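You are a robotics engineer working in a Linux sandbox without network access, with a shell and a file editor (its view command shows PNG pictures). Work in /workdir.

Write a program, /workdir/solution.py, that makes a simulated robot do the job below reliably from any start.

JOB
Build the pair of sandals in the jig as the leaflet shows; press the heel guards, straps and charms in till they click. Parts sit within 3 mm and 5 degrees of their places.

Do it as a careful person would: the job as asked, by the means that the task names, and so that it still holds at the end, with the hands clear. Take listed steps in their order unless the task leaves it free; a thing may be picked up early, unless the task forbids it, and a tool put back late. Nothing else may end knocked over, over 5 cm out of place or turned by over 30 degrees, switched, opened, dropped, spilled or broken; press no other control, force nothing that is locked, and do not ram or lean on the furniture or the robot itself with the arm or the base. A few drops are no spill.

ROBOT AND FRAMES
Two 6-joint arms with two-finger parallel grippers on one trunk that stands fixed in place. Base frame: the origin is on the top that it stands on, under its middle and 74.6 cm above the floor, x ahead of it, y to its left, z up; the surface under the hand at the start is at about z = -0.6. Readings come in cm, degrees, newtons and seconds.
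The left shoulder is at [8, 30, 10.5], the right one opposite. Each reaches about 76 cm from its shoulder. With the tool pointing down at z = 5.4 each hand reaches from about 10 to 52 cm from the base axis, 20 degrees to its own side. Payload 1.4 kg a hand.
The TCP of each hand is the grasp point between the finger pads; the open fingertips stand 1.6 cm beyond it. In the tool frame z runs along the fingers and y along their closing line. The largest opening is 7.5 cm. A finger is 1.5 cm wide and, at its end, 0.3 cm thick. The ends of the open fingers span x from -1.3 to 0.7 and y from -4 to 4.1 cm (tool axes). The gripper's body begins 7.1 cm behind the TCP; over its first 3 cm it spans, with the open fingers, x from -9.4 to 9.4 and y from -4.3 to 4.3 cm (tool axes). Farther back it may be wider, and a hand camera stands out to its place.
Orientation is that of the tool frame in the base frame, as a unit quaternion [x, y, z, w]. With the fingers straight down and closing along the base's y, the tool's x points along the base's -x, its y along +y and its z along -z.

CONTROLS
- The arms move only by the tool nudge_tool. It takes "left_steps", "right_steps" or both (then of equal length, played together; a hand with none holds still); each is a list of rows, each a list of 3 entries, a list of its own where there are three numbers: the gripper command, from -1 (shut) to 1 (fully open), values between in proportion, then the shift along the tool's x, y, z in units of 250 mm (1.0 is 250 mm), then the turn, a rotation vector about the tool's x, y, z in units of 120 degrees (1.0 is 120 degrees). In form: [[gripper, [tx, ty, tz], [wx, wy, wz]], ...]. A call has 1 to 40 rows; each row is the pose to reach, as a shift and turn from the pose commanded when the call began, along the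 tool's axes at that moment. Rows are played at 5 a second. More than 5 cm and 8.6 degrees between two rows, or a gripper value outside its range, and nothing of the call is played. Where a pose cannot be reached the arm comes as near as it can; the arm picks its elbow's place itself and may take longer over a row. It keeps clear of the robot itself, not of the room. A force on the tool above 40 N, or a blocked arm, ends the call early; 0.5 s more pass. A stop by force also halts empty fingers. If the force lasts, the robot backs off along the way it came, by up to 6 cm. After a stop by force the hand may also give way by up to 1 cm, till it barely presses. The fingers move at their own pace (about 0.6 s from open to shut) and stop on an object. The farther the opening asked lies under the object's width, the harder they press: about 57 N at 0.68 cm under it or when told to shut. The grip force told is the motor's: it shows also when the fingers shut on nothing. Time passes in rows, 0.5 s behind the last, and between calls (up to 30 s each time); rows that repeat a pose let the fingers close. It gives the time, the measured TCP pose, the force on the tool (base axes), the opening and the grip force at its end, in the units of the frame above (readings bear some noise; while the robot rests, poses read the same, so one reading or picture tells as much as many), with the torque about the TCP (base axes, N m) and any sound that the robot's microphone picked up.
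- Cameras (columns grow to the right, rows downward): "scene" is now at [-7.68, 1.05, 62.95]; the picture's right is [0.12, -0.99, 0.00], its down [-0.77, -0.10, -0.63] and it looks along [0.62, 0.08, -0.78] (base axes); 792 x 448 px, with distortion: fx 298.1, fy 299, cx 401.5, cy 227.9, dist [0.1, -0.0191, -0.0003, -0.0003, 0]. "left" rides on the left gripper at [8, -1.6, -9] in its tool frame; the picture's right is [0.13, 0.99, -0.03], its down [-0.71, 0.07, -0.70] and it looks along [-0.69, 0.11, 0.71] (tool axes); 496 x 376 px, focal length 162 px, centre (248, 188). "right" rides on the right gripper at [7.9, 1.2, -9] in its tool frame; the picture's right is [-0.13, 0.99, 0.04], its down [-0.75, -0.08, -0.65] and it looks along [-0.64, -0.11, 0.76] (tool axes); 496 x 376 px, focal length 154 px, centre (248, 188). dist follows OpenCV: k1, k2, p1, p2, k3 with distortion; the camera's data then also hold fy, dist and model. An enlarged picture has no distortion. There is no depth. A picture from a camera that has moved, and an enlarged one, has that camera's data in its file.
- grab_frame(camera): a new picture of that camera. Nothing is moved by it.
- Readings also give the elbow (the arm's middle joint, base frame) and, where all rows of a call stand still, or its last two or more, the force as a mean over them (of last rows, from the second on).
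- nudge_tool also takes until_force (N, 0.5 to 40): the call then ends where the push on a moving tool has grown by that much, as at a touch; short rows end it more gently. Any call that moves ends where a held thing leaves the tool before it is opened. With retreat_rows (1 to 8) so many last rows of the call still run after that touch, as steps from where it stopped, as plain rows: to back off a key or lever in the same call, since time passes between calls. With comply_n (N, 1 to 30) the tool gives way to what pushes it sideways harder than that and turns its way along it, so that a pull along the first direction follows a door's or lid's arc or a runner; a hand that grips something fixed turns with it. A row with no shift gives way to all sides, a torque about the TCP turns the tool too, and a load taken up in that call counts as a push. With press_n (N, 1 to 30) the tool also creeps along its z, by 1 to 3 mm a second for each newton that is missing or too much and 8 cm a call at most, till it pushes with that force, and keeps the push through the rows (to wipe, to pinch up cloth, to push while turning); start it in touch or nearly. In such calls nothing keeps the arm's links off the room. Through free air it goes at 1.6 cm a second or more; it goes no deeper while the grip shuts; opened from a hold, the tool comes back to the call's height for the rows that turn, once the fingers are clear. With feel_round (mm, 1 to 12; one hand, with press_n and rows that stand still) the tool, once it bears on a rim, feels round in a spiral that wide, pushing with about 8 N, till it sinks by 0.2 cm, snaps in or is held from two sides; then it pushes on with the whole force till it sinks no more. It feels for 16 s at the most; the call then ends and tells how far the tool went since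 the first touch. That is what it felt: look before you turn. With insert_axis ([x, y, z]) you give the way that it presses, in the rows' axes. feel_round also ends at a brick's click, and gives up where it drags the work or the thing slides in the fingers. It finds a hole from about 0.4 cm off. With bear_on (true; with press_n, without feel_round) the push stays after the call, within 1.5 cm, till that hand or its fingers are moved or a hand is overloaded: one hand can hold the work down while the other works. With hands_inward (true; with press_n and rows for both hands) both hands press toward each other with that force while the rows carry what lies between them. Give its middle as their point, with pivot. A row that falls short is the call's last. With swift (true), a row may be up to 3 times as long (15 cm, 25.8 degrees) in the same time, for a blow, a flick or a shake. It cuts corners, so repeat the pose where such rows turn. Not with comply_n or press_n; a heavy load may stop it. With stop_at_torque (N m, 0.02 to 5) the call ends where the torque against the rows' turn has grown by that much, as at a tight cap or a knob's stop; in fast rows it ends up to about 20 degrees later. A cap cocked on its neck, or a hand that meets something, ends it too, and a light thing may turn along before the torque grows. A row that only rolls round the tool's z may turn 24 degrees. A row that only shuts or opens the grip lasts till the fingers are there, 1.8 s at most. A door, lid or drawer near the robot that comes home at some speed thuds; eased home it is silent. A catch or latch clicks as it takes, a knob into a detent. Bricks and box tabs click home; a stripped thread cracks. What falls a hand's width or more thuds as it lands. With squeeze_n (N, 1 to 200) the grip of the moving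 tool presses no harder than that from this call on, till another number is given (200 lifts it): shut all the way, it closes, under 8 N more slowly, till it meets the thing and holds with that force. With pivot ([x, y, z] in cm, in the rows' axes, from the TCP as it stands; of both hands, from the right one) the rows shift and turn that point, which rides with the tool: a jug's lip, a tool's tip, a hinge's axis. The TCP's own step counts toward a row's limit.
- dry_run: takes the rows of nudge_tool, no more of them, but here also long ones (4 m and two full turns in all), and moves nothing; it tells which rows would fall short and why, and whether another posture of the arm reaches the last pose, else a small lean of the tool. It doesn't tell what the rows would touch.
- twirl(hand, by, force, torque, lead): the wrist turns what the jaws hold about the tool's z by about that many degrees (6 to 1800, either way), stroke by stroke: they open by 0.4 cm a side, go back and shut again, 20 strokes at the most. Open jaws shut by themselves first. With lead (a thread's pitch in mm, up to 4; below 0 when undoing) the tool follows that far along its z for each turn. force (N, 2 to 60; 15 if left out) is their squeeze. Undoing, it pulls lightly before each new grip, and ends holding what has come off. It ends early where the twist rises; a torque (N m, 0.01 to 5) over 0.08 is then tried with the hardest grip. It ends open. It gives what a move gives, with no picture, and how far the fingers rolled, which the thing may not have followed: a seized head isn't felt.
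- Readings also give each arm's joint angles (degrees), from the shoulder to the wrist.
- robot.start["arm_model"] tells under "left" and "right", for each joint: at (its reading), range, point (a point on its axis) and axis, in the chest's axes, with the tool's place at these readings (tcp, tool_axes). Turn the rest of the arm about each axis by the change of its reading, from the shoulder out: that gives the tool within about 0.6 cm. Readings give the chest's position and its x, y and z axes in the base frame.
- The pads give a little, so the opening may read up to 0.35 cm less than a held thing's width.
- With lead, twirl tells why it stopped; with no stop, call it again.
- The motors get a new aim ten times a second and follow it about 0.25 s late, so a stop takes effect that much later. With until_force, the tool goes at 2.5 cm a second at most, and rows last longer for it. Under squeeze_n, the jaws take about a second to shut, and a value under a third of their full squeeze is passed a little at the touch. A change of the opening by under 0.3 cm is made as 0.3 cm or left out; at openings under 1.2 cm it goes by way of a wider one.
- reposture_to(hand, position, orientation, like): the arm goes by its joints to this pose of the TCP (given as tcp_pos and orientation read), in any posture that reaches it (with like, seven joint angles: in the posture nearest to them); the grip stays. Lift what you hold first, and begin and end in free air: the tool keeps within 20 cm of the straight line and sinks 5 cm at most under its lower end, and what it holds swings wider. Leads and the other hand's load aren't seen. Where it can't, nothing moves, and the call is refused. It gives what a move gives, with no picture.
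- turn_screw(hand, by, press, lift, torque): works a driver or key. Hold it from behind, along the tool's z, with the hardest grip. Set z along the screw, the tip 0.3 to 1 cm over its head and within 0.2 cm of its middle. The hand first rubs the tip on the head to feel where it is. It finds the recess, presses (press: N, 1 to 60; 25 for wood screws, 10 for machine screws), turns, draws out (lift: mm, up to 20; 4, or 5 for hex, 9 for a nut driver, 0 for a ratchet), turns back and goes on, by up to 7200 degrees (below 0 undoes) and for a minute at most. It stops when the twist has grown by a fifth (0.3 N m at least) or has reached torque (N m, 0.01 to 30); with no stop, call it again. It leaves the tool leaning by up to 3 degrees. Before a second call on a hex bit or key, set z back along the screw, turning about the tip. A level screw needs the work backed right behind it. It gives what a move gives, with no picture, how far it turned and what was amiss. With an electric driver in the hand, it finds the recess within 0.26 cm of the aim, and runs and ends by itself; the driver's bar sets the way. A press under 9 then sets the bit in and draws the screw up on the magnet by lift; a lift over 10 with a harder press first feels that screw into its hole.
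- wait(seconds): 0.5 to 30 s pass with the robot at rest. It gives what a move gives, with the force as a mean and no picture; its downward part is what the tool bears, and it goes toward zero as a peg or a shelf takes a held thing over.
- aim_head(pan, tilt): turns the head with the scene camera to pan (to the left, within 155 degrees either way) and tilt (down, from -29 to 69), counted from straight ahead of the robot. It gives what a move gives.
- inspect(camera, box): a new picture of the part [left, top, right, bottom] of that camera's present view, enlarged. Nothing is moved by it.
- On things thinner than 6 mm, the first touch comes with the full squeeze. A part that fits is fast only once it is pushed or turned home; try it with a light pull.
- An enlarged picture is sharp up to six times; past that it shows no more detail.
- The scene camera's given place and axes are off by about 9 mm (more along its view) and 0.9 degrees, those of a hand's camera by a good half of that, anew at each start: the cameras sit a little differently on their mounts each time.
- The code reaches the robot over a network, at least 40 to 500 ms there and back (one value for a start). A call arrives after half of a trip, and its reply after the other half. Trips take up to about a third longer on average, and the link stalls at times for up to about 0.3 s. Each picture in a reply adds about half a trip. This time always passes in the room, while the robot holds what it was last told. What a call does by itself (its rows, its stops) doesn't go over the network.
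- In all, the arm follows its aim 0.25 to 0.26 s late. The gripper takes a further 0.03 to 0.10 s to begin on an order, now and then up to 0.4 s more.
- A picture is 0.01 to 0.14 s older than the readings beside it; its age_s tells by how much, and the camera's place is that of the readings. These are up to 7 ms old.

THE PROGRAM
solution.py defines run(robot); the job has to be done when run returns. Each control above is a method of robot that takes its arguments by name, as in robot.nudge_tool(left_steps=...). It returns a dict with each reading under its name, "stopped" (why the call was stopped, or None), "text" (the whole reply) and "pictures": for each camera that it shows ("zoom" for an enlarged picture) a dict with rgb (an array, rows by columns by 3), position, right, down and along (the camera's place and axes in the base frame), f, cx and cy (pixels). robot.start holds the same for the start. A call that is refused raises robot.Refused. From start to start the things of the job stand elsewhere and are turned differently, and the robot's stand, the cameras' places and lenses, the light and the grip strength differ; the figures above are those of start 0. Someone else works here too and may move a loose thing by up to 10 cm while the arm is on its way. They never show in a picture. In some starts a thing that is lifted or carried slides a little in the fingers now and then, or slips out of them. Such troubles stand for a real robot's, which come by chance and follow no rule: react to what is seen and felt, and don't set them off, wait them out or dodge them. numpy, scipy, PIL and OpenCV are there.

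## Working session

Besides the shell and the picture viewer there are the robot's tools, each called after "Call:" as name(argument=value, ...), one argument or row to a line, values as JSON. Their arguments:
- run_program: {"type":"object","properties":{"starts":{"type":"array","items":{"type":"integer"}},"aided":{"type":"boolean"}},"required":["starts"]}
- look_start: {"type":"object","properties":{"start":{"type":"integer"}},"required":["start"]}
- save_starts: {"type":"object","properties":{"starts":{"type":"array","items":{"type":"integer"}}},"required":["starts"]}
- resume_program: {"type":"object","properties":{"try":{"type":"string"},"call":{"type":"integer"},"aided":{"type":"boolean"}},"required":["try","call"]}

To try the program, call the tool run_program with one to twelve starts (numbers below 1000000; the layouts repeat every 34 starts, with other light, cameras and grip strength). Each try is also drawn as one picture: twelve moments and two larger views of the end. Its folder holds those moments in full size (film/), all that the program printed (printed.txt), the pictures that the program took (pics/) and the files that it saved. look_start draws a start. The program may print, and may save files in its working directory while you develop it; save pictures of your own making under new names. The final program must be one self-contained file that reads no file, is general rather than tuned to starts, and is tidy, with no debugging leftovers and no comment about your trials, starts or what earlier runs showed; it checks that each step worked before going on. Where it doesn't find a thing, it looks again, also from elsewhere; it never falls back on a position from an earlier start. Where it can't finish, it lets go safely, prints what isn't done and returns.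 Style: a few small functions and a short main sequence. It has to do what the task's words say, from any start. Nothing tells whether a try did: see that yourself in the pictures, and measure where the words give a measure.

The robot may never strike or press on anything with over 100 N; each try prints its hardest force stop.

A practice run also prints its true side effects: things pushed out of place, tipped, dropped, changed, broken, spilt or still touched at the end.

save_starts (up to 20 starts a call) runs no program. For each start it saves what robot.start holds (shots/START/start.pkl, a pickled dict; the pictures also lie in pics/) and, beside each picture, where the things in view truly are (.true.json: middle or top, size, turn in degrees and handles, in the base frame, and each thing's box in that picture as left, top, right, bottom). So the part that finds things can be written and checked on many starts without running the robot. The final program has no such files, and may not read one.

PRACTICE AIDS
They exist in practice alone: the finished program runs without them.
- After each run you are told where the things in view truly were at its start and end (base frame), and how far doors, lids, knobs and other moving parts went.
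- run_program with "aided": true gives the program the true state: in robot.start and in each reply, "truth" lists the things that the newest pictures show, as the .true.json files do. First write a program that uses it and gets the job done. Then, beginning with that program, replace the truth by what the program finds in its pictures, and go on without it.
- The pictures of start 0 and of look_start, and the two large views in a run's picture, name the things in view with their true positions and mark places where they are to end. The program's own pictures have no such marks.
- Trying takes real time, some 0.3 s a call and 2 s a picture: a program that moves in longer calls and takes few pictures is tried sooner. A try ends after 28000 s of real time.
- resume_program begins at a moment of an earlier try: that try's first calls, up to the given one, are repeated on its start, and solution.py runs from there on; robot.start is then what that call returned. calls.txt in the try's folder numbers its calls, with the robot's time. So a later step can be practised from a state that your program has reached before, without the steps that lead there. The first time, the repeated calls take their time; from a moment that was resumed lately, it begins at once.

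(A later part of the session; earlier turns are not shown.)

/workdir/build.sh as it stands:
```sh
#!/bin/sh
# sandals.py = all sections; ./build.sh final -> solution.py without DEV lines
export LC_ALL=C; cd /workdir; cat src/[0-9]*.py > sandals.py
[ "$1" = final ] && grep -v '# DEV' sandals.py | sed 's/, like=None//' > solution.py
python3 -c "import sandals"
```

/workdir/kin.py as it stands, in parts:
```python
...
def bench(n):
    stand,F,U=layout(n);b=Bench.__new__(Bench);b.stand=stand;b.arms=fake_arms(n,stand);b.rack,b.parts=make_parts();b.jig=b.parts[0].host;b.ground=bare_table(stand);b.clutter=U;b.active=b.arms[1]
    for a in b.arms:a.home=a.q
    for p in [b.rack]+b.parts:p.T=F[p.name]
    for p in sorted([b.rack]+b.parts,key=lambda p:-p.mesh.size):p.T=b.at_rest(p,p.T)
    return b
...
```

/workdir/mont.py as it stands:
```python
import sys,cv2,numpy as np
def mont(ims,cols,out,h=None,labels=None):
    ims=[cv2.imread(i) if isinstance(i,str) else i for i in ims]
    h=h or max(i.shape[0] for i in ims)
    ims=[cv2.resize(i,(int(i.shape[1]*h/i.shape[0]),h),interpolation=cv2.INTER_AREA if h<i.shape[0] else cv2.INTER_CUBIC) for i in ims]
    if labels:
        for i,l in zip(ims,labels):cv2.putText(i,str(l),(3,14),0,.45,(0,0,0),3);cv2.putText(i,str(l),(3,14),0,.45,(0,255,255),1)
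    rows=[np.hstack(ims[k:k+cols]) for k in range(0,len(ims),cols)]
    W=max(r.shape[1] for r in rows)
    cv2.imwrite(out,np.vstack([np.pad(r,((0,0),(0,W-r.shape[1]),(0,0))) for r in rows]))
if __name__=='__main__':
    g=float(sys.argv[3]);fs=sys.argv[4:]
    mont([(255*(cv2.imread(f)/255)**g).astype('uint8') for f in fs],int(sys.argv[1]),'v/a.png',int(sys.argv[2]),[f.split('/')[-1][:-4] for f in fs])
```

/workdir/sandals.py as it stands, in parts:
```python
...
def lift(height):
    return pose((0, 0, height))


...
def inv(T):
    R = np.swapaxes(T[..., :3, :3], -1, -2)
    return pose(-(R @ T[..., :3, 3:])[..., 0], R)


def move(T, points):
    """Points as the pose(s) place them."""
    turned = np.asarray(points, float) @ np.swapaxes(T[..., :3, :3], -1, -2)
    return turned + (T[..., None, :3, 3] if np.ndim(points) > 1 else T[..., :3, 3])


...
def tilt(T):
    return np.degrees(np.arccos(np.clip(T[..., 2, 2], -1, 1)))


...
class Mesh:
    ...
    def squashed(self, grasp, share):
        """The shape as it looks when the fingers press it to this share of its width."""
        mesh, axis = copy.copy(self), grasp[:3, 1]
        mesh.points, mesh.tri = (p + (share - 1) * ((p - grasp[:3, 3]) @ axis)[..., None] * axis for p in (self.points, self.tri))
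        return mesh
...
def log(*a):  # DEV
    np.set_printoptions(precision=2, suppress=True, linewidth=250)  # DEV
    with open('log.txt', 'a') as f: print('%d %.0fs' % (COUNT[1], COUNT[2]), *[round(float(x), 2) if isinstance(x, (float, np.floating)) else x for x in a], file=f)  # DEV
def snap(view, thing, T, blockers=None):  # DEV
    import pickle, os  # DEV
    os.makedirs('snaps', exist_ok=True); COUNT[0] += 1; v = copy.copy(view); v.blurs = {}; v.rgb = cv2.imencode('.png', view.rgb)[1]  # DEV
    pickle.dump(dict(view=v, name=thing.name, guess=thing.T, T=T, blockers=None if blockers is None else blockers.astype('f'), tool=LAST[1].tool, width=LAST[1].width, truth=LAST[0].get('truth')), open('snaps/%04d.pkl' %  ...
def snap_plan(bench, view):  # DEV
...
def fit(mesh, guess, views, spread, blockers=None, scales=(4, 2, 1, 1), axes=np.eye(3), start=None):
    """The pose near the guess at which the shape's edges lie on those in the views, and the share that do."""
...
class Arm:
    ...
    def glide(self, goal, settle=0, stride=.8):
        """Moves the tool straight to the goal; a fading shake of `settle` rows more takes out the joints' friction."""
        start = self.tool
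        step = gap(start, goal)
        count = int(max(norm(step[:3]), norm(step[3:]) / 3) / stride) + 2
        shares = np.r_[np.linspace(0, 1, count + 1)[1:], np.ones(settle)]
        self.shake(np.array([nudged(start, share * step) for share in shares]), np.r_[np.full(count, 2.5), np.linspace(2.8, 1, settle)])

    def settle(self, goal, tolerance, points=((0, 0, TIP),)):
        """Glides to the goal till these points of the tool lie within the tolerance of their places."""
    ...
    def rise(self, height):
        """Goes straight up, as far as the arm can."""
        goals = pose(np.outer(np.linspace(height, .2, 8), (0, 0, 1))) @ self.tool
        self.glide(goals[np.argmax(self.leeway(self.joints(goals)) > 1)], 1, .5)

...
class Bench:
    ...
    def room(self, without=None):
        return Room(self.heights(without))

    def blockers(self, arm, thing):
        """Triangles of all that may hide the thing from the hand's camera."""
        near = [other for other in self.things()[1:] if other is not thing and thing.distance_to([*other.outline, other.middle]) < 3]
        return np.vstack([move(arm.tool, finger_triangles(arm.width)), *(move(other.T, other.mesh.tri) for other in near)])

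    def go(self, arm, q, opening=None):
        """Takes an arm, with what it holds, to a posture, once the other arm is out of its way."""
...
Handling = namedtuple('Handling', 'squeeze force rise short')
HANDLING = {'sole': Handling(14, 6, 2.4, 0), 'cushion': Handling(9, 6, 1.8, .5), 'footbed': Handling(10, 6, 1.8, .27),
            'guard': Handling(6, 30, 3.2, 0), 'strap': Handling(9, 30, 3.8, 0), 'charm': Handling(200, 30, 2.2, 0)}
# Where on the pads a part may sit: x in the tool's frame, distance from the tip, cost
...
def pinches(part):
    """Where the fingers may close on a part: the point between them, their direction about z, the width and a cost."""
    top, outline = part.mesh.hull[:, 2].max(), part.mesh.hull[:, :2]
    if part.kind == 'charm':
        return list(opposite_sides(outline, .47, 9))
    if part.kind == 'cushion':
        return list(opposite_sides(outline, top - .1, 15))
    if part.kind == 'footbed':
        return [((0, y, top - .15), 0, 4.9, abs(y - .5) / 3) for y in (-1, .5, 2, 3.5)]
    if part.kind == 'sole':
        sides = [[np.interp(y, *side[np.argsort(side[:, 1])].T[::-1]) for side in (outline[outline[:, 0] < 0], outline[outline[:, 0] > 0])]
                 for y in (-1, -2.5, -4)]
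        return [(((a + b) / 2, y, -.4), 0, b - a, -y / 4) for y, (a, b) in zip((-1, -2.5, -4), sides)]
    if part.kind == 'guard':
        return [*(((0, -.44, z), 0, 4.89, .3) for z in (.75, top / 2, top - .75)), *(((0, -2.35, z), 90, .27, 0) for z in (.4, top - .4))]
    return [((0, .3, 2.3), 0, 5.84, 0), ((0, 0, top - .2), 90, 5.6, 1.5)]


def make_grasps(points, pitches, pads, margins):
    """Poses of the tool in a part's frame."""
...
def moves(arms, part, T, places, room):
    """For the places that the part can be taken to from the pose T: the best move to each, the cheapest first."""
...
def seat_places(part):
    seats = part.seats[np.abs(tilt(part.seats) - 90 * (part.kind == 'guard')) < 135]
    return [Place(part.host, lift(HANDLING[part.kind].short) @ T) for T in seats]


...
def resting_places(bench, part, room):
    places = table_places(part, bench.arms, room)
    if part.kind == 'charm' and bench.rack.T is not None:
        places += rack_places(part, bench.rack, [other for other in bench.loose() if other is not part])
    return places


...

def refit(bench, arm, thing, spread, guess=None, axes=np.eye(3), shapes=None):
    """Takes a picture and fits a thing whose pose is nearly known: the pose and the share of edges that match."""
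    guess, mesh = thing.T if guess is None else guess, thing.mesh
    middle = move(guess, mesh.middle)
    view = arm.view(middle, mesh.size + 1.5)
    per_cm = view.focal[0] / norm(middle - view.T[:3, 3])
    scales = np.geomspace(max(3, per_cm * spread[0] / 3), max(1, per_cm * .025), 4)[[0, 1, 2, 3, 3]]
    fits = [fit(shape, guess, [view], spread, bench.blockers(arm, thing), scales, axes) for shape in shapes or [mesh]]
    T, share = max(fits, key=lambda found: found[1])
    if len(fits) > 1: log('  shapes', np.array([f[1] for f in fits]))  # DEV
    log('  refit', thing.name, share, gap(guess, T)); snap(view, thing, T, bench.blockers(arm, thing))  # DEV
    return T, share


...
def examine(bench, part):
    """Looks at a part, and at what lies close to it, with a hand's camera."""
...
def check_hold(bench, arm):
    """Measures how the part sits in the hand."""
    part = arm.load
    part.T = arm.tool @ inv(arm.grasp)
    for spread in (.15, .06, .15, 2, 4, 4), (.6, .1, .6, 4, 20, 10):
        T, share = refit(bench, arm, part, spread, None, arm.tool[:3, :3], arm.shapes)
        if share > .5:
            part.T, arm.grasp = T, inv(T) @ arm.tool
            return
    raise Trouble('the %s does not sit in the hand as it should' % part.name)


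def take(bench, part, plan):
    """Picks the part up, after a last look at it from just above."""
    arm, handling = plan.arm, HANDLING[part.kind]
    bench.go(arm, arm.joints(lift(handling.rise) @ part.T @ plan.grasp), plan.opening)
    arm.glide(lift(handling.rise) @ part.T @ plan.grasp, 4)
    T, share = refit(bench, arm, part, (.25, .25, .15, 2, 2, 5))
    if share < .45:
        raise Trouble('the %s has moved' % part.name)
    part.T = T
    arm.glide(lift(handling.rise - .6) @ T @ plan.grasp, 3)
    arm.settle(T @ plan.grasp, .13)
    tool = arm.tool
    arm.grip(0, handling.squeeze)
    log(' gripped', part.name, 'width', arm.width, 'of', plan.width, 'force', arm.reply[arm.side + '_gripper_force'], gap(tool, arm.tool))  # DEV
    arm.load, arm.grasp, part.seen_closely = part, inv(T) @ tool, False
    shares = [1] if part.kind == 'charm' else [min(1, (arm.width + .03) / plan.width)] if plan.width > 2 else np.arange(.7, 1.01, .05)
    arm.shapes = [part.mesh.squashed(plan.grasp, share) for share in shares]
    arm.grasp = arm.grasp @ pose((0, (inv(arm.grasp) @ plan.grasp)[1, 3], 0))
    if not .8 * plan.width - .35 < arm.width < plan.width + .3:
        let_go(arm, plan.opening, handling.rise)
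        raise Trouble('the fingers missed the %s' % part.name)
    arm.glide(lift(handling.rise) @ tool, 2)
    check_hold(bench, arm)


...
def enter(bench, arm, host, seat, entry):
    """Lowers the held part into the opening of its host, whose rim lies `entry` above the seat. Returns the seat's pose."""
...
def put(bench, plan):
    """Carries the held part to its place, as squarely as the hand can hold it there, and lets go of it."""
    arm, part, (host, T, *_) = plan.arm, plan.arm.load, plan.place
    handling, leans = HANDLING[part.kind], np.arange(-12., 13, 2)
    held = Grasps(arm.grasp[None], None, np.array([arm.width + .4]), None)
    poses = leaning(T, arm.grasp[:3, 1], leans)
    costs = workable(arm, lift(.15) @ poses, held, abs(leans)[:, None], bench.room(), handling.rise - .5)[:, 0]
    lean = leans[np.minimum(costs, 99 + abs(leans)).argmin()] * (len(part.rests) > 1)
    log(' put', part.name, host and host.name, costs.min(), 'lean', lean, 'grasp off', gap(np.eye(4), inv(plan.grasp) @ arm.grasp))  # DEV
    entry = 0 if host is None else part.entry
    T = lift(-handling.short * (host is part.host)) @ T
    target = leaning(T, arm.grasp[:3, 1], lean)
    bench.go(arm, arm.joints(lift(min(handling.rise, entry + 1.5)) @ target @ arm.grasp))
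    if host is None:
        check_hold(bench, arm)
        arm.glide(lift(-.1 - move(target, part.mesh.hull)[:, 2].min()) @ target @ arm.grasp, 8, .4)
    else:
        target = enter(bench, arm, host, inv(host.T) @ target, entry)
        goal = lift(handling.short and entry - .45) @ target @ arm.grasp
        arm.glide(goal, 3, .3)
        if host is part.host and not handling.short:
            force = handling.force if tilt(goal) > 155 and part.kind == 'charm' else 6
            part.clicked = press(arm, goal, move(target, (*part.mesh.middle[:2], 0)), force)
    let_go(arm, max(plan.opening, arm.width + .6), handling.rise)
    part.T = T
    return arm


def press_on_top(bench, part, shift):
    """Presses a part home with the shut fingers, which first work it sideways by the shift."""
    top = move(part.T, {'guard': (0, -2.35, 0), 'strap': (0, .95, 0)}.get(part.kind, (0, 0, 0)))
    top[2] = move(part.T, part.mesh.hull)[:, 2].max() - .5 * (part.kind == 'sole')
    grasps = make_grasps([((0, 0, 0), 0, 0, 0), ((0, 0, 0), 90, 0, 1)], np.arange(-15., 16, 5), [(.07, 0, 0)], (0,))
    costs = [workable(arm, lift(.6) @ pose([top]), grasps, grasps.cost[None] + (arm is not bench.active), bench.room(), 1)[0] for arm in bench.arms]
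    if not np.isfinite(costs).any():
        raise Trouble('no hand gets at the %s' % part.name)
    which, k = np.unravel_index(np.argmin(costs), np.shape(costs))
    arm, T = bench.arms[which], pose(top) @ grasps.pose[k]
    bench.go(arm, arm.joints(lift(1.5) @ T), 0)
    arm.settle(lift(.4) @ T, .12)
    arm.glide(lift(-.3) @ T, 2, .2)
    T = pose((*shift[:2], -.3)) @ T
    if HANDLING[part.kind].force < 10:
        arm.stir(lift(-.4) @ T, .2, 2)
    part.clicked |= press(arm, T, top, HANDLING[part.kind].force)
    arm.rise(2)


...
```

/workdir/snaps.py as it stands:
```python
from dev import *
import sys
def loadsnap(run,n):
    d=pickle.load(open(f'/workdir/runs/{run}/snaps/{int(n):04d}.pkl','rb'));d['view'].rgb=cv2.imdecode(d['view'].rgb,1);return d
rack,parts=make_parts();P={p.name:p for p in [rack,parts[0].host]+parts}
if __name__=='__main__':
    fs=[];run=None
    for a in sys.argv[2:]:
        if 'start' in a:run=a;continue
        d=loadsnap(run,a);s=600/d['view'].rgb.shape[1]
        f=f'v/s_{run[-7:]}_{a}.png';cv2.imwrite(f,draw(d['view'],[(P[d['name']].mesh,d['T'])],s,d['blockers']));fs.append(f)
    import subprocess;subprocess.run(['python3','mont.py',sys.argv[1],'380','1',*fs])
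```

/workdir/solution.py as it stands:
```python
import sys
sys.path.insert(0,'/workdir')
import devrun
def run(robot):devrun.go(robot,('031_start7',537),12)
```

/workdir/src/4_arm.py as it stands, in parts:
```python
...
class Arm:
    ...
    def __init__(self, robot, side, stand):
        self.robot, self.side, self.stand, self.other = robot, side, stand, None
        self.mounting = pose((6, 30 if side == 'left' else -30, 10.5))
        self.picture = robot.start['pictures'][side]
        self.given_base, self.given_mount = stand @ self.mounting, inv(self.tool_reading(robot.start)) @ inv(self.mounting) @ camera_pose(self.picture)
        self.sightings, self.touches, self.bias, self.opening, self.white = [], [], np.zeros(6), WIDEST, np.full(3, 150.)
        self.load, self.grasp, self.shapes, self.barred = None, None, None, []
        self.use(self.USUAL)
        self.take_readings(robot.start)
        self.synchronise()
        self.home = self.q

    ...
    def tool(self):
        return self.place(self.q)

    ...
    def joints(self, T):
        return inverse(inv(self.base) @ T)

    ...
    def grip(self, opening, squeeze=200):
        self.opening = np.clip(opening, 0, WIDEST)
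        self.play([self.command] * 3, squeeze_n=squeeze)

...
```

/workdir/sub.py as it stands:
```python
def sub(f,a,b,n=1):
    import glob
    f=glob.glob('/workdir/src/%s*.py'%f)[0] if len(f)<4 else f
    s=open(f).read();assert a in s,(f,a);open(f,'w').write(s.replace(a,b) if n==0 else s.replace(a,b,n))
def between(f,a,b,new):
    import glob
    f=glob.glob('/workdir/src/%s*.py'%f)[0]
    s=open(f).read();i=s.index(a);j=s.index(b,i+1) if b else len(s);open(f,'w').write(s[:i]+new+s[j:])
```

Call:
resume_program(
  try="031_start7",
  call=537,
)

```text
start 7: the program ran to its end; ended at 1336 s after 98 calls; force stops 0; side effects: none; picture: runs/032_start7/film.png
truly, at the start (base frame, cm): left-foot sandal sole middle [29.0, 44.7, 0.3], turned 100.0 degrees; round heel cushion middle [23.6, -0.7, -0.4], turned 90.0 degrees; square toe cushion middle [17.6, 22.0, -0.4], turned -73.0 degrees; left-foot footbed middle [20.5, 35.2, -0.3], turned -113.0 degrees; right-foot sandal sole middle [38.3, -39.3, 0.3], turned 128.0 degrees; round heel cushion middle [21.3, -27.7, -0.4], turned 146.0 degrees; square toe cushion middle [25.6, -15.0, -0.4], turned -42.0 degrees; right-foot footbed middle [38.4, -20.1, -0.3], turned -78.0 degrees; orange heel guard middle [14.5, -5.2, 0.3], turned -178.0 degrees; orange sandal strap middle [32.0, 24.3, 1.6], turned 178.0 degrees; yellow star charm middle [18.6, 17.5, 0.0], turned -152.0 degrees; blue ball charm middle [24.0, 20.9, 0.0], turned 92.0 degrees; white cloud charm middle [42.0, -18.4, 0.7], turned -133.0 degrees; teal heel guard middle [19.0, 10.6, 0.3], turned -50.0 degrees; teal sandal strap middle [52.1, -23.1, 1.6], turned -21.0 degrees; purple flower charm middle [46.2, -11.2,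 0.0], turned -169.0 degrees
truly, at the end (base frame, cm): left-foot sandal sole middle [35.5, 10.4, 0.7], turned -85.0 degrees; left-foot footbed middle [35.7, 10.4, 1.7], turned -85.0 degrees; right-foot sandal sole middle [36.2, 0.4, 0.7], turned -86.0 degrees; right-foot footbed middle [36.5, 0.5, 1.7], turned -86.0 degrees; orange heel guard middle [15.9, -3.2, 0.3], turned -92.0 degrees; orange sandal strap middle [32.0, 24.3, 1.6], turned 178.0 degrees; yellow star charm middle [18.6, 17.5, 0.0], turned -152.0 degrees; blue ball charm middle [24.0, 20.9, 0.0], turned 92.0 degrees; white cloud charm middle [35.9, -35.6, -0.2], turned 5.0 degrees; teal heel guard middle [8.8, 12.4, 0.3], turned -10.0 degrees; teal sandal strap middle [52.1, -23.1, 1.6], turned -21.0 degrees; purple flower charm middle [46.2, -11.2, 0.0], turned -169.0 degrees; red heart charm middle [42.7, 23.7, 0.0], turned 30.0 degrees; green diamond charm middle [34.5, 37.4, 0.0], turned 119.0 degrees; leaflet middle [56.8, 42.1, 12.5], turned -91.0 degrees
orange heel guard: the orange heel guard does not go into the left sole
orange heel guard: the orange heel guard is not in its seat
orange heel guard: the orange heel guard has moved
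gave up the orange heel guard could not be fitted
```

```bash
cd /workdir && W=260 ./L 032_start7 | head -64
```

```text
537 == orange guard real 0 cpu 1
539 rec orange guard .91 [.12 -.52 -.07 .15 .45 -8.33] tilt .47 low -.08
539 direct orange guard left 1.27 sole [-5. -5.63] tilt .0 .0 tool .0 .0 lean 0 w .27 1.37
542 refit orange guard .84 [.02 .07 . -.17 -.02 -.26]
546 gripped orange guard width .35 of .27 force 5.8 [.07 -.02 .06 .09 -.12 -.1]
548 shapes [.41 .62 .67 .63 .66 .57 .49]
548 refit orange guard .67 [.06 -.3 .02 1.52 .46 -7.73]
548 put orange guard left sole .02 lean .0 grasp off [.03 .1 .02 .17 -1.7 -7.87]
551 shapes [.47 .54 .57 .66 .65 .67 .62]
551 refit orange guard .67 [-.07 -.04 .04 .06 -.14 2.93]
552 refit left sole .6 [-.01 .04 -.03 .1 -.59 .93]
555 depth -.02 [-.07 .18 .02 .2 -.15 .15]
556 depth .07 [-.11 .09 -.08 .63 -.15 .34]
557 depth .12 [-.22 .1 -.13 .85 .02 .09]
559 shapes [.43 .49 .48 .47 .51 .5 .46]
559 refit orange guard .51 [-.1 -.03 -.01 -.74 .11 2.04]
560 refit left sole .58 [.07 .04 -.01 .41 -.67 .92]
565 depth -.04 [-.1 -.02 .03 .37 .02 .19]
566 depth -.02 [-.07 -.05 .01 .78 -.12 .11]
567 depth -.02 [-.11 .03 .01 .7 -.2 -.18]
569 shapes [.31 .35 .51 .62 .67 .69 .65]
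569 refit orange guard .69 [.13 .01 .13 .67 -.6 -1.83]
570 refit left sole .57 [.02 .12 -. .43 -.74 .97]
575 depth -.08 [.05 .09 .08 .4 -.48 .04]
576 depth -.04 [-.03 .1 .03 .76 -.11 .38]
577 depth .02 [-.05 -.03 -.03 .94 .02 .2]
579 shapes [.42 .47 .51 .44 .61 .63 .59]
579 refit orange guard .63 [.17 .01 .05 .34 -2.56 .14]
580 refit left sole .57 [-.02 .18 -.01 .47 -.78 .94]
582 depth -.1 [.06 .04 .09 .4 -.6 .07]
583 depth -.06 [-.02 .05 .05 .52 -.58 .25]
584 depth -.07 [-. -.01 .05 .91 -.37 .14]
584 TROUBLE orange guard the orange guard does not go into the left sole
589 rec orange guard .8 [-.16 -.09 -.41 -1.37 .65 -.58] tilt .58 low 2.07
590 refit left sole .54 [-.07 .05 .04 -.3 . .49]
591 refit orange guard .32 [.01 .06 .11 .5 -.28 .32]
591 misfit orange guard .32 .04 .12 .32 clicked False
592 rec orange guard .79 [.02 -. .12 -.08 -.43 -.04] tilt .44 low 2.06
596 push 7.5 [1.1, -1.5, 6.9] [-.08 -.58 .05 -1.76 .21 .15] []
597 push 15.0 [-2.0, .4, -.4] [-.71 .02 -2.4 -1.2 3.12 .01] []
598 push 22.5 [1.7, -2.1, 6.5] [-.72 .08 -2.56 -.93 3.41 -.13] []
599 push 30.0 [2.9, -2.2, 14.3] [-.72 .06 -2.64 -1.06 3.67 -.67] []
603 refit left sole .62 [.05 .07 -.03 -.01 -.53 .37]
604 refit orange guard .18 [-.18 -.02 -.12 -1.32 -.38 -.46]
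604 misfit orange guard .18 .2 -.06 .46 clicked False
605 rec orange guard .21 [-.24 -.49 -1.32 -5.76 -.65 -32.37] tilt 5.72 low .59
605 TROUBLE orange guard the orange guard is not in its seat
607 rec orange guard .22 [-.24 -.5 -1.35 -4.96 -.41 -32.36] tilt 4.91 low .57
609 rec orange guard .63 [.07 -3.28 1.76 109.81 7.31 -12.26] tilt 109.72 low .18
610 rec teal guard -.15 [2.47 -.09 -1.87 149.1 71.6 8.57] tilt 103.13 low .11
610 aside orange guard left 13.71 None [23.04 -3.25] tilt 109.72 90.0 tool 12.29 24.85 lean 0 w 4.89 5.99
613 refit orange guard .31 [.11 -.02 .17 3.1 2.21 -1.96]
613 TROUBLE orange guard the orange guard has moved
615 rec orange guard .98 [.48 -.82 1.17 11.99 2.2 -5.25] tilt 121.22 low .93
616 rec teal guard -.07 [1.14 .65 -2.09 71.3 -106.63 120.81] tilt 3.56 low .38
616 aside orange guard left 13.95 None [6.8 -22.2] tilt 121.22 90.0 tool 29.77 8.95 lean 0 w 4.89 5.99
619 refit orange guard .66 [.14 -.08 -.14 .82 -.28 -.28]
625 gripped orange guard width 4.1 of 4.89 force 6.2 [-.01 -.01 .01 -.02 .03 .01]
627 refit orange guard .65 [-.01 .12 -.09 .23 2.08 .84]
627 put orange guard None .69 lean .0 grasp off [-.01 .03 -.15 2.31 -.23 -.36]
630 refit orange guard .63 [.01 . -.01 -.31 .09 -.2]
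633 GAVE UP the orange guard could not be fitted
```

```bash
cd /workdir && python3 snaps.py 3 032_start7 548 551 552 569 589 591
```

```text
(no output)
```

View /workdir/v/a.png

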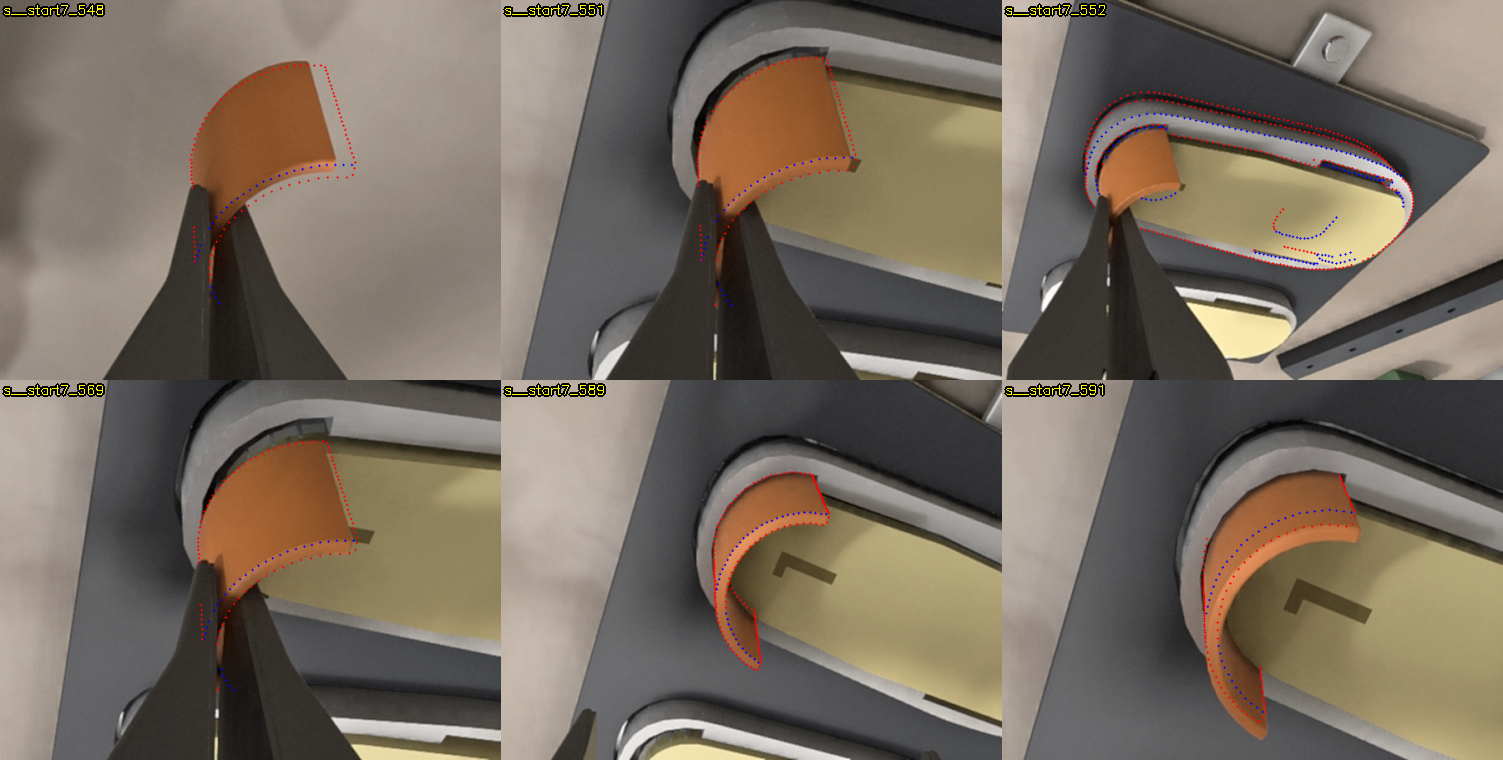

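```bash
cd /workdir && export OPENBLAS_NUM_THREADS=1
cat > e.py <<'E'
from sub import *
sub('9_',"""    shares = [1] if part.kind == 'charm' else [min(1, (arm.width + .03) / plan.width)] if plan.width > 2 else np.arange(.7, 1.01, .05)
    arm.shapes = [part.mesh.squashed(plan.grasp, share) for share in shares]
""","")
sub('9_',"arm.load, arm.grasp, part.seen_closely = part, inv(T) @ tool, False","arm.load, arm.grasp, arm.span, part.seen_closely = part, inv(T) @ tool, plan.width, False")
sub('9_',"""    for spread in (.15, .06""","""    mesh = part.mesh if part.kind == 'charm' else part.mesh.squashed(arm.grasp, min(1, (arm.width + .03) / arm.span))
    for spread in (.15, .06""")
sub('9_',"arm.tool[:3, :3], arm.shapes)","arm.tool[:3, :3], mesh)")
sub('9_',"axes=np.eye(3), shapes=None):","axes=np.eye(3), mesh=None):")
sub('9_',"else guess, thing.mesh","else guess, mesh or thing.mesh")
between('9_',"    fits = [fit(shape","    log('  refit'","    T, share = fit(mesh, guess, [view], spread, bench.blockers(arm, thing), scales, axes)\n")
sub('4_',"self.shapes, self.barred = None, None, None, []","self.span, self.barred = None, None, None, []")
sub('8_',"'guard': Handling(6, 30, 3.2, 0), 'strap': Handling(9, 30, 3.8, 0)","'guard': Handling(6, 30, 3.4, .5), 'strap': Handling(10, 30, 2.4, .4)")
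sub('8_',"[*(((0, -.44, z), 0, 4.89, .3) for z in (.75, top / 2, top - .75)), *(((0, -2.35, z), 90, .27, 0) for z in (.4, top - .4))]","[((0, -.44, top / 2 + z), 0, 4.89, abs(z) / 2) for z in (-1, 0, 1)]")
sub('8_',"[((0, .3, 2.3), 0, 5.84, 0), ((0, 0, top - .2), 90, 5.6, 1.5)]","[((0, .3, 2.3), 0, 5.84, 4), ((0, 0, top - .2), 90, 5.6, 0)]")
sub('9_',"""    else:
        target = enter(""","""    else:
        if part.kind in ('guard', 'strap') and abs(arm.grasp[0, 1]) > .7:
            arm.grip(plan.width - .2)
        target = enter(""")
sub('9_',"goal = lift(handling.short and entry - .45) @","goal = lift(max(0, handling.short - .2)) @")
between('9_',"    \"\"\"Presses a part home with the shut","    costs = [workable",'''    """Presses a part home with the fingertips, which first work it sideways by the shift."""
    y, opening, ways = {'guard': (-1.45, 3.5, [0]), 'strap': (.6, 0, [0, 90])}.get(part.kind, (0, 0, [0, 90]))
    top = move(part.T, (0, y, 0))
    top[2] = move(part.T, part.mesh.hull)[:, 2].max() - .5 * (part.kind == 'sole')
    grasps = make_grasps([((0, 0, 0), way, opening, way / 90) for way in ways], np.arange(-15., 16, 5), [(.07, 0, 0)], (0,))
''')
sub('9_',"bench.go(arm, arm.joints(lift(1.5) @ T), 0)","bench.go(arm, arm.joints(lift(1.5) @ T), opening)")
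# snapshots draw the squashed mesh
sub('9_',"snap(view, thing, T, bench.blockers(arm, thing))","snap(view, thing, T, bench.blockers(arm, thing), None if mesh is thing.mesh else (arm.grasp, min(1, (arm.width + .03) / arm.span)))")
sub('1z_',"blockers=None):","blockers=None, squash=None):");sub('1z_',"guess=thing.T,","guess=thing.T, squash=squash,")
sub('snaps.py',"[(P[d['name']].mesh,d['T'])]","[(P[d['name']].mesh.squashed(*d['squash']) if d.get('squash') else P[d['name']].mesh,d['T'])]")
E
python3 e.py; ./build.sh; ./S 9 031_start7 537
```

```text
(no output)
```

Call:
resume_program(
  try="031_start7",
  call=537,
)

```text
start 7: the program ran to its end; ended at 1178 s after 59 calls; force stops 0; side effects: none; picture: runs/033_start7/film.png
truly, at the start (base frame, cm): left-foot sandal sole middle [29.0, 44.7, 0.3], turned 100.0 degrees; round heel cushion middle [23.6, -0.7, -0.4], turned 90.0 degrees; square toe cushion middle [17.6, 22.0, -0.4], turned -73.0 degrees; left-foot footbed middle [20.5, 35.2, -0.3], turned -113.0 degrees; right-foot sandal sole middle [38.3, -39.3, 0.3], turned 128.0 degrees; round heel cushion middle [21.3, -27.7, -0.4], turned 146.0 degrees; square toe cushion middle [25.6, -15.0, -0.4], turned -42.0 degrees; right-foot footbed middle [38.4, -20.1, -0.3], turned -78.0 degrees; orange heel guard middle [14.5, -5.2, 0.3], turned -178.0 degrees; orange sandal strap middle [32.0, 24.3, 1.6], turned 178.0 degrees; yellow star charm middle [18.6, 17.5, 0.0], turned -152.0 degrees; blue ball charm middle [24.0, 20.9, 0.0], turned 92.0 degrees; white cloud charm middle [42.0, -18.4, 0.7], turned -133.0 degrees; teal heel guard middle [19.0, 10.6, 0.3], turned -50.0 degrees; teal sandal strap middle [52.1, -23.1,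 1.6], turned -21.0 degrees; purple flower charm middle [46.2, -11.2, 0.0], turned -169.0 degrees
truly, at the end (base frame, cm): left-foot sandal sole middle [35.4, 10.4, 0.7], turned -85.0 degrees; left-foot footbed middle [35.6, 10.4, 1.7], turned -85.0 degrees; right-foot sandal sole middle [36.2, 0.4, 0.7], turned -86.0 degrees; right-foot footbed middle [36.5, 0.5, 1.7], turned -86.0 degrees; orange heel guard middle [20.1, 7.2, 0.3], turned 109.0 degrees; orange sandal strap middle [32.0, 24.3, 1.6], turned 178.0 degrees; yellow star charm middle [18.6, 17.5, 0.0], turned -152.0 degrees; blue ball charm middle [24.0, 20.9, 0.0], turned 92.0 degrees; white cloud charm middle [35.9, -35.6, -0.2], turned 5.0 degrees; teal heel guard middle [8.8, 12.4, 0.3], turned -10.0 degrees; teal sandal strap middle [52.1, -23.1, 1.6], turned -21.0 degrees; purple flower charm middle [46.2, -11.2, 0.0], turned -169.0 degrees; red heart charm middle [42.7, 23.7, 0.0], turned 30.0 degrees; green diamond charm middle [34.5, 37.4, 0.0], turned 119.0 degrees; leaflet middle [56.8, 42.1, 12.5], turned -91.0 degrees
orange heel guard: the orange heel guard does not sit in the hand as it should
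orange heel guard: the orange heel guard is not where it was seen
orange heel guard: the teal heel guard has moved
orange heel guard: the teal heel guard has moved
gave up the orange heel guard could not be fitted
```

```bash
cd /workdir && W=200 ./L 033_start7 | head -24; python3 snaps.py 3 033_start7 $(ls runs/033_start7/snaps | sed 's/.pkl//' | sed -n 3,8p)
```

```text
537 == orange guard real 0 cpu 1
539 rec orange guard .91 [.09 -.51 -.06 .18 .52 -8.34] tilt .56 low -.07
539 direct orange guard left 1.47 sole [-5. -5.63] tilt .0 .0 tool .0 .0 lean 0 w 4.89 5.99
542 refit orange guard .73 [-.08 -.09 -. .34 .03 -.01]
545 gripped orange guard width 4.19 of 4.89 force 5.7 [-.03 -. -.05 .01 -.02 .01]
547 refit orange guard .63 [.13 .09 -.07 .18 -.22 -.52]
547 put orange guard left sole .34 lean .0 grasp off [.09 -.02 .11 .23 .45 -.38]
551 refit orange guard .22 [-.09 .14 .07 1.79 .91 2.01]
552 refit orange guard .3 [-.01 .74 -.64 8.07 .89 3.31]
552 TROUBLE orange guard the orange guard does not sit in the hand as it should
557 rec orange guard .21 [-.29 -.54 -1.42 -3.63 -4.36 -33.15] tilt 5.61 low 1.12
559 rec orange guard .19 [-.38 -.52 -1.44 -3.96 -3.28 -4.26] tilt 5.0 low 1.18
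562 rec orange guard .31 [-1.99 -4.45 4.84 25.55 116.01 127.27] tilt 86.28 low 5.12
562 TROUBLE orange guard the orange guard is not where it was seen
583 overview .63 [-.18 -1.01 1.61 .7 -.92 -1.38] [230. 206. 139.]
585 rec orange guard .94 [-.06 -.13 .18 -1.71 .69 -.02] tilt 89.42 low .09
586 rec teal guard .23 [4.51 -2.7 .77 11.71 -5.79 160.49] tilt 82.76 low .77
586 aside teal guard left 15.29 None [-49.15 -7.95] tilt 90.0 90.0 tool 8.95 8.95 lean 0 w 4.89 5.99
589 refit teal guard .04 [.02 -.24 .01 -.25 .06 .8]
589 TROUBLE orange guard the teal guard has moved
591 rec orange guard .93 [-.11 .19 .16 .66 .74 .28] tilt 89.17 low .14
592 rec teal guard .23 [4.41 -2.59 .82 14.31 -7.45 161.21] tilt 80.91 low .84
592 aside teal guard left 15.16 None [20.79 -1.] tilt 90.0 90.0 tool 13.7 13.7 lean 0 w 4.89 5.99
595 refit teal guard .02 [.04 -.08 -.01 .07 -.02 -4.19]
```

View /workdir/v/a.png

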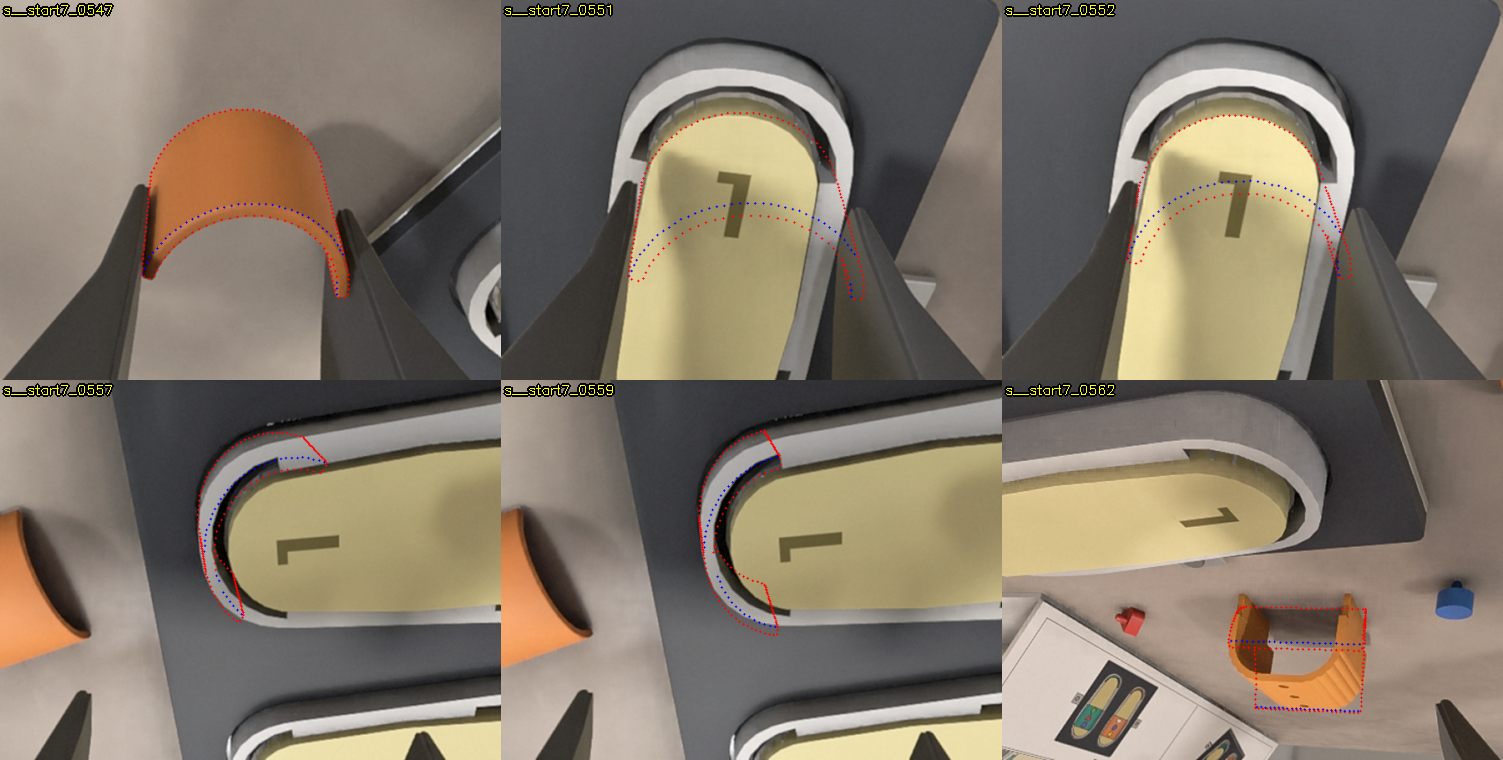

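```bash
cd /workdir && cat > solution.py <<'E'
import sys,pickle
sys.path.insert(0,'/workdir')
import devrun
from sandals import *
def exp(b):
    p=b.parts[8];examine(b,p);room=b.room(p)
    plan=moves(b.arms,p,p.T,seat_places(p),room)[0];a=plan.arm;log(a.side,180-tilt(p.T@plan.grasp),plan.width,plan.grasp[:3,3])
    b.go(a,a.joints(lift(3)@p.T@plan.grasp),6.);a.span=4.89
    for w in (4.82,4.75,4.68,4.6,4.5):
        p.T,_=refit(b,a,p,(.25,.25,.15,2,2,5))
        a.settle(p.T@plan.grasp,.12);a.grasp=plan.grasp
        a.grip(w);log('ask',w,a.width,a.reply[a.side+'_gripper_force'])
        a.glide(lift(.7)@a.tool,10);log('  up',a.width,a.reply[a.side+'_gripper_force'])
        refit(b,a,p,(.25,.25,.5,2,2,5),a.tool@inv(plan.grasp),mesh=p.mesh.squashed(plan.grasp,a.width/4.89))
        a.glide(p.T@plan.grasp,5);a.grip(6)
    p=b.parts[10];a.rise(4);examine(b,p);room=b.room(p)
    plan=moves(b.arms,p,p.T,resting_places(b,p,room),room)[0];a=plan.arm;log(a.side,180-tilt(p.T@plan.grasp),plan.width,plan.grasp[:3,3])
    b.go(a,a.joints(lift(3)@p.T@plan.grasp),6.7);a.span=plan.width;a.grasp=plan.grasp
    p.T,_=refit(b,a,p,(.25,.25,.15,2,2,5));a.settle(p.T@plan.grasp,.12)
    for sq in (5,10,20,40):
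        a.grip(0,sq);a.grip(0,sq);log(sq,a.width,a.reply[a.side+'_gripper_force']);refit(b,a,p,(.25,.25,.15,2,2,5),mesh=p.mesh.squashed(plan.grasp,a.width/plan.width))
    a.grip(6.7);a.rise(4)
def run(robot):devrun.go(robot,('031_start7',537),8,exp)
E
```

```text
(no output)
```

Call:
resume_program(
  try="031_start7",
  call=537,
)

```text
start 7: the program ran to its end; ended at 1129 s after 16 calls; force stops 0; side effects: sandal left guard is still touched; picture: runs/034_start7/film.png
truly, at the start (base frame, cm): left-foot sandal sole middle [29.0, 44.7, 0.3], turned 100.0 degrees; round heel cushion middle [23.6, -0.7, -0.4], turned 90.0 degrees; square toe cushion middle [17.6, 22.0, -0.4], turned -73.0 degrees; left-foot footbed middle [20.5, 35.2, -0.3], turned -113.0 degrees; right-foot sandal sole middle [38.3, -39.3, 0.3], turned 128.0 degrees; round heel cushion middle [21.3, -27.7, -0.4], turned 146.0 degrees; square toe cushion middle [25.6, -15.0, -0.4], turned -42.0 degrees; right-foot footbed middle [38.4, -20.1, -0.3], turned -78.0 degrees; orange heel guard middle [14.5, -5.2, 0.3], turned -178.0 degrees; orange sandal strap middle [32.0, 24.3, 1.6], turned 178.0 degrees; yellow star charm middle [18.6, 17.5, 0.0], turned -152.0 degrees; blue ball charm middle [24.0, 20.9, 0.0], turned 92.0 degrees; white cloud charm middle [42.0, -18.4, 0.7], turned -133.0 degrees; teal heel guard middle [19.0, 10.6, 0.3], turned -50.0 degrees; teal sandal strap middle [52.1, -23.1, 1.6], turned -21.0 degrees; purple flower charm middle [46.2, -11.2, 0.0], turned -169.0 degrees
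truly, at the end (base frame, cm): left-foot sandal sole middle [35.4, 10.4, 0.7], turned -85.0 degrees; left-foot footbed middle [35.6, 10.4, 1.7], turned -85.0 degrees; right-foot sandal sole middle [36.2, 0.4, 0.7], turned -86.0 degrees; right-foot footbed middle [36.5, 0.5, 1.7], turned -86.0 degrees; orange heel guard middle [26.6, 29.9, 35.0], turned 90.0 degrees; orange sandal strap middle [32.0, 24.3, 1.6], turned 178.0 degrees; yellow star charm middle [18.6, 17.5, 0.0], turned -152.0 degrees; blue ball charm middle [24.0, 20.9, 0.0], turned 92.0 degrees; white cloud charm middle [35.9, -35.6, -0.2], turned 5.0 degrees; teal heel guard middle [8.8, 12.4, 0.3], turned -10.0 degrees; teal sandal strap middle [52.1, -23.1, 1.6], turned -21.0 degrees; purple flower charm middle [46.2, -11.2, 0.0], turned -169.0 degrees; red heart charm middle [42.7, 23.7, 0.0], turned 30.0 degrees; green diamond charm middle [34.5, 37.4, 0.0], turned 119.0 degrees; leaflet middle [56.8, 42.1, 12.5], turned -91.0 degrees
gave up stopped in row 2 (left hand): the held thing left the tool; the commanded pose is now the measured one
```

```bash
cd /workdir && W=200 ./L 034_start7 | head -24; tail -12 runs/034_start7/calls.txt | cut -c1-200
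```

```text
537 ALL DONE
539 rec orange guard .91 [.09 -.51 -.05 .19 .48 -8.31] tilt .51 low -.07
539 left .0 4.89 [. -.37 2.95]
541 refit orange guard .74 [.02 -.1 -. .55 -.05 -.14]
543 ask 4.82 4.67 1.7
544 up 4.67 1.8
545 refit orange guard .65 [.05 .05 -.13 .2 -.16 -1.43]
548 refit orange guard .7 [-.01 -.11 -.02 -.04 -.13 -.93]
551 STOP stopped in row 2 (left hand): the held thing left the tool; the commanded pose is now the measured one e tool's z of: [130.0, -110.0] chest position: [.0, .02, 10.49] chest axes: [[1.0, .0, .
552 GAVE UP stopped in row 2 (left hand): the held thing left the tool; the commanded pose is now the measured one
542 1107.2 s nudge_tool
543 1108.9 s nudge_tool
544 1112.1 s nudge_tool
545 1112.3 s inspect
546 1114.7 s nudge_tool
547 1116.3 s nudge_tool
548 1116.5 s inspect
549 1119.8 s nudge_tool
550 1123.1 s nudge_tool
551 1124.2 s nudge_tool
552 1125.0 s reposture_to
553 1128.9 s nudge_tool
```

```bash
cd /workdir && python3 - <<'E'
s=open('solution.py').read()
s=s.replace("    for w in (4.82,4.75,4.68,4.6,4.5):","""    def g(w,sq=200):
        try:a.grip(w,sq)
        except Trouble:pass
    for w in (6,4.8,6,4.7,4.2,4.7,5.2,4.8,3,4.8,5.1,4.8,2,1.3,2,6):a.grip(w);log('air',w,a.width,a.reply[a.side+'_gripper_force'])
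    for w in (4.9,4.85,4.8):""")
s=s.replace("a.grip(w);log('ask'","g(5.3);g(w);log('ask'")
s=s.replace("    p=b.parts[10]","""    for w,sq in ((0,6),(4.5,200),(4.8,200),(6,200),(0,1),(0,1),(6,200),(0,6),(0,1),(0,1),(6,200)):g(w,sq);log('on table',w,sq,a.width,a.reply[a.side+'_gripper_force'])
    p=b.parts[10]""")
open('solution.py','w').write(s)
E
```

```text
(no output)
```

Call:
resume_program(
  try="031_start7",
  call=537,
)

```text
start 7: the program ran to its end; ended at 1230 s after 78 calls; force stops 0; side effects: none; picture: runs/035_start7/film.png
truly, at the start (base frame, cm): left-foot sandal sole middle [29.0, 44.7, 0.3], turned 100.0 degrees; round heel cushion middle [23.6, -0.7, -0.4], turned 90.0 degrees; square toe cushion middle [17.6, 22.0, -0.4], turned -73.0 degrees; left-foot footbed middle [20.5, 35.2, -0.3], turned -113.0 degrees; right-foot sandal sole middle [38.3, -39.3, 0.3], turned 128.0 degrees; round heel cushion middle [21.3, -27.7, -0.4], turned 146.0 degrees; square toe cushion middle [25.6, -15.0, -0.4], turned -42.0 degrees; right-foot footbed middle [38.4, -20.1, -0.3], turned -78.0 degrees; orange heel guard middle [14.5, -5.2, 0.3], turned -178.0 degrees; orange sandal strap middle [32.0, 24.3, 1.6], turned 178.0 degrees; yellow star charm middle [18.6, 17.5, 0.0], turned -152.0 degrees; blue ball charm middle [24.0, 20.9, 0.0], turned 92.0 degrees; white cloud charm middle [42.0, -18.4, 0.7], turned -133.0 degrees; teal heel guard middle [19.0, 10.6, 0.3], turned -50.0 degrees; teal sandal strap middle [52.1, -23.1, 1.6], turned -21.0 degrees; purple flower charm middle [46.2, -11.2, 0.0], turned -169.0 degrees
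truly, at the end (base frame, cm): left-foot sandal sole middle [35.4, 10.4, 0.7], turned -85.0 degrees; left-foot footbed middle [35.6, 10.4, 1.7], turned -85.0 degrees; right-foot sandal sole middle [36.2, 0.4, 0.7], turned -86.0 degrees; right-foot footbed middle [36.5, 0.5, 1.7], turned -86.0 degrees; orange heel guard middle [19.1, -2.0, 1.1], turned 37.0 degrees; orange sandal strap middle [32.0, 24.4, 1.6], turned 179.0 degrees; yellow star charm middle [18.6, 17.5, 0.0], turned -152.0 degrees; blue ball charm middle [24.0, 20.9, 0.0], turned 92.0 degrees; white cloud charm middle [35.9, -35.6, -0.2], turned 5.0 degrees; teal heel guard middle [8.8, 12.4, 0.3], turned -10.0 degrees; teal sandal strap middle [52.1, -23.1, 1.6], turned -21.0 degrees; purple flower charm middle [46.2, -11.2, 0.0], turned -169.0 degrees; red heart charm middle [42.7, 23.7, 0.0], turned 30.0 degrees; green diamond charm middle [34.5, 37.4, 0.0], turned 119.0 degrees; leaflet middle [56.8, 42.1, 12.5], turned -91.0 degrees
```

```bash
cd /workdir && W=130 ./L 035_start7
```

```text
537 ALL DONE
539 rec orange guard .9 [.14 -.51 -.04 .16 .37 -8.27] tilt .4 low -.05
539 left .0 4.89 [. -.37 2.95]
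541 air 6 5.98 .1
542 air 4.8 4.77 .1
543 air 6 5.98 .0
544 air 4.7 4.67 .1
545 air 4.2 4.16 .0
546 air 4.7 4.67 .2
547 air 5.2 5.18 .0
548 air 4.8 4.77 .1
549 air 3 2.98 .0
550 air 4.8 4.77 .0
551 air 5.1 5.06 .0
552 air 4.8 4.77 .0
553 air 2 1.98 .1
554 air 1.3 1.28 .0
555 air 2 1.98 .1
556 air 6 5.98 .1
557 refit orange guard .72 [-.12 .01 .01 .52 .05 .12]
560 ask 4.9 4.86 .2
561 up 4.86 .2
562 refit orange guard .66 [-. .01 -.2 -.32 -.2 -.1]
565 refit orange guard .71 [-. -.11 -.03 -. -.16 .54]
568 ask 4.85 4.96 .0
569 up 4.86 .6
570 refit orange guard .69 [-.14 -.04 -.61 -.89 1.73 1.03]
573 refit orange guard .71 [-.2 -.03 . .03 -.17 1.34]
578 ask 4.8 4.8 1.1
579 up 4.8 .6
580 refit orange guard .67 [.07 .07 -.23 -.08 .4 -.95]
583 on table 0 6 4.1 6.1
584 on table 4.5 200 4.54 .0
585 on table 4.8 200 4.83 .1
586 on table 6 200 6.02 .1
587 on table 0 1 4.51 2.7
588 on table 0 1 4.51 2.5
589 on table 6 200 6.02 .1
590 on table 0 6 4.22 5.2
591 on table 0 1 4.0 8.1
592 on table 0 1 3.9 10.3
593 on table 6 200 5.98 .1
596 rec orange strap .94 [-.09 .01 .02 .03 .28 -.03] tilt .28 low .01
596 left 6.0 5.6 [-.16 . 5.2]
598 refit orange strap .81 [-.01 -.01 .08 -.18 .12 -.08]
602 5 3.36 5.0
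603 refit orange strap .71 [-.07 -. .07 .32 .08 -.02]
605 10 3.1 7.7
606 refit orange strap .73 [-.04 . .07 .44 -.08 .11]
608 20 2.78 17.9
609 refit orange strap .67 [-.06 -.01 .09 .36 .18 .42]
611 40 2.59 39.3
612 refit orange strap .54 [-.08 -. .11 .68 .36 .77]
```

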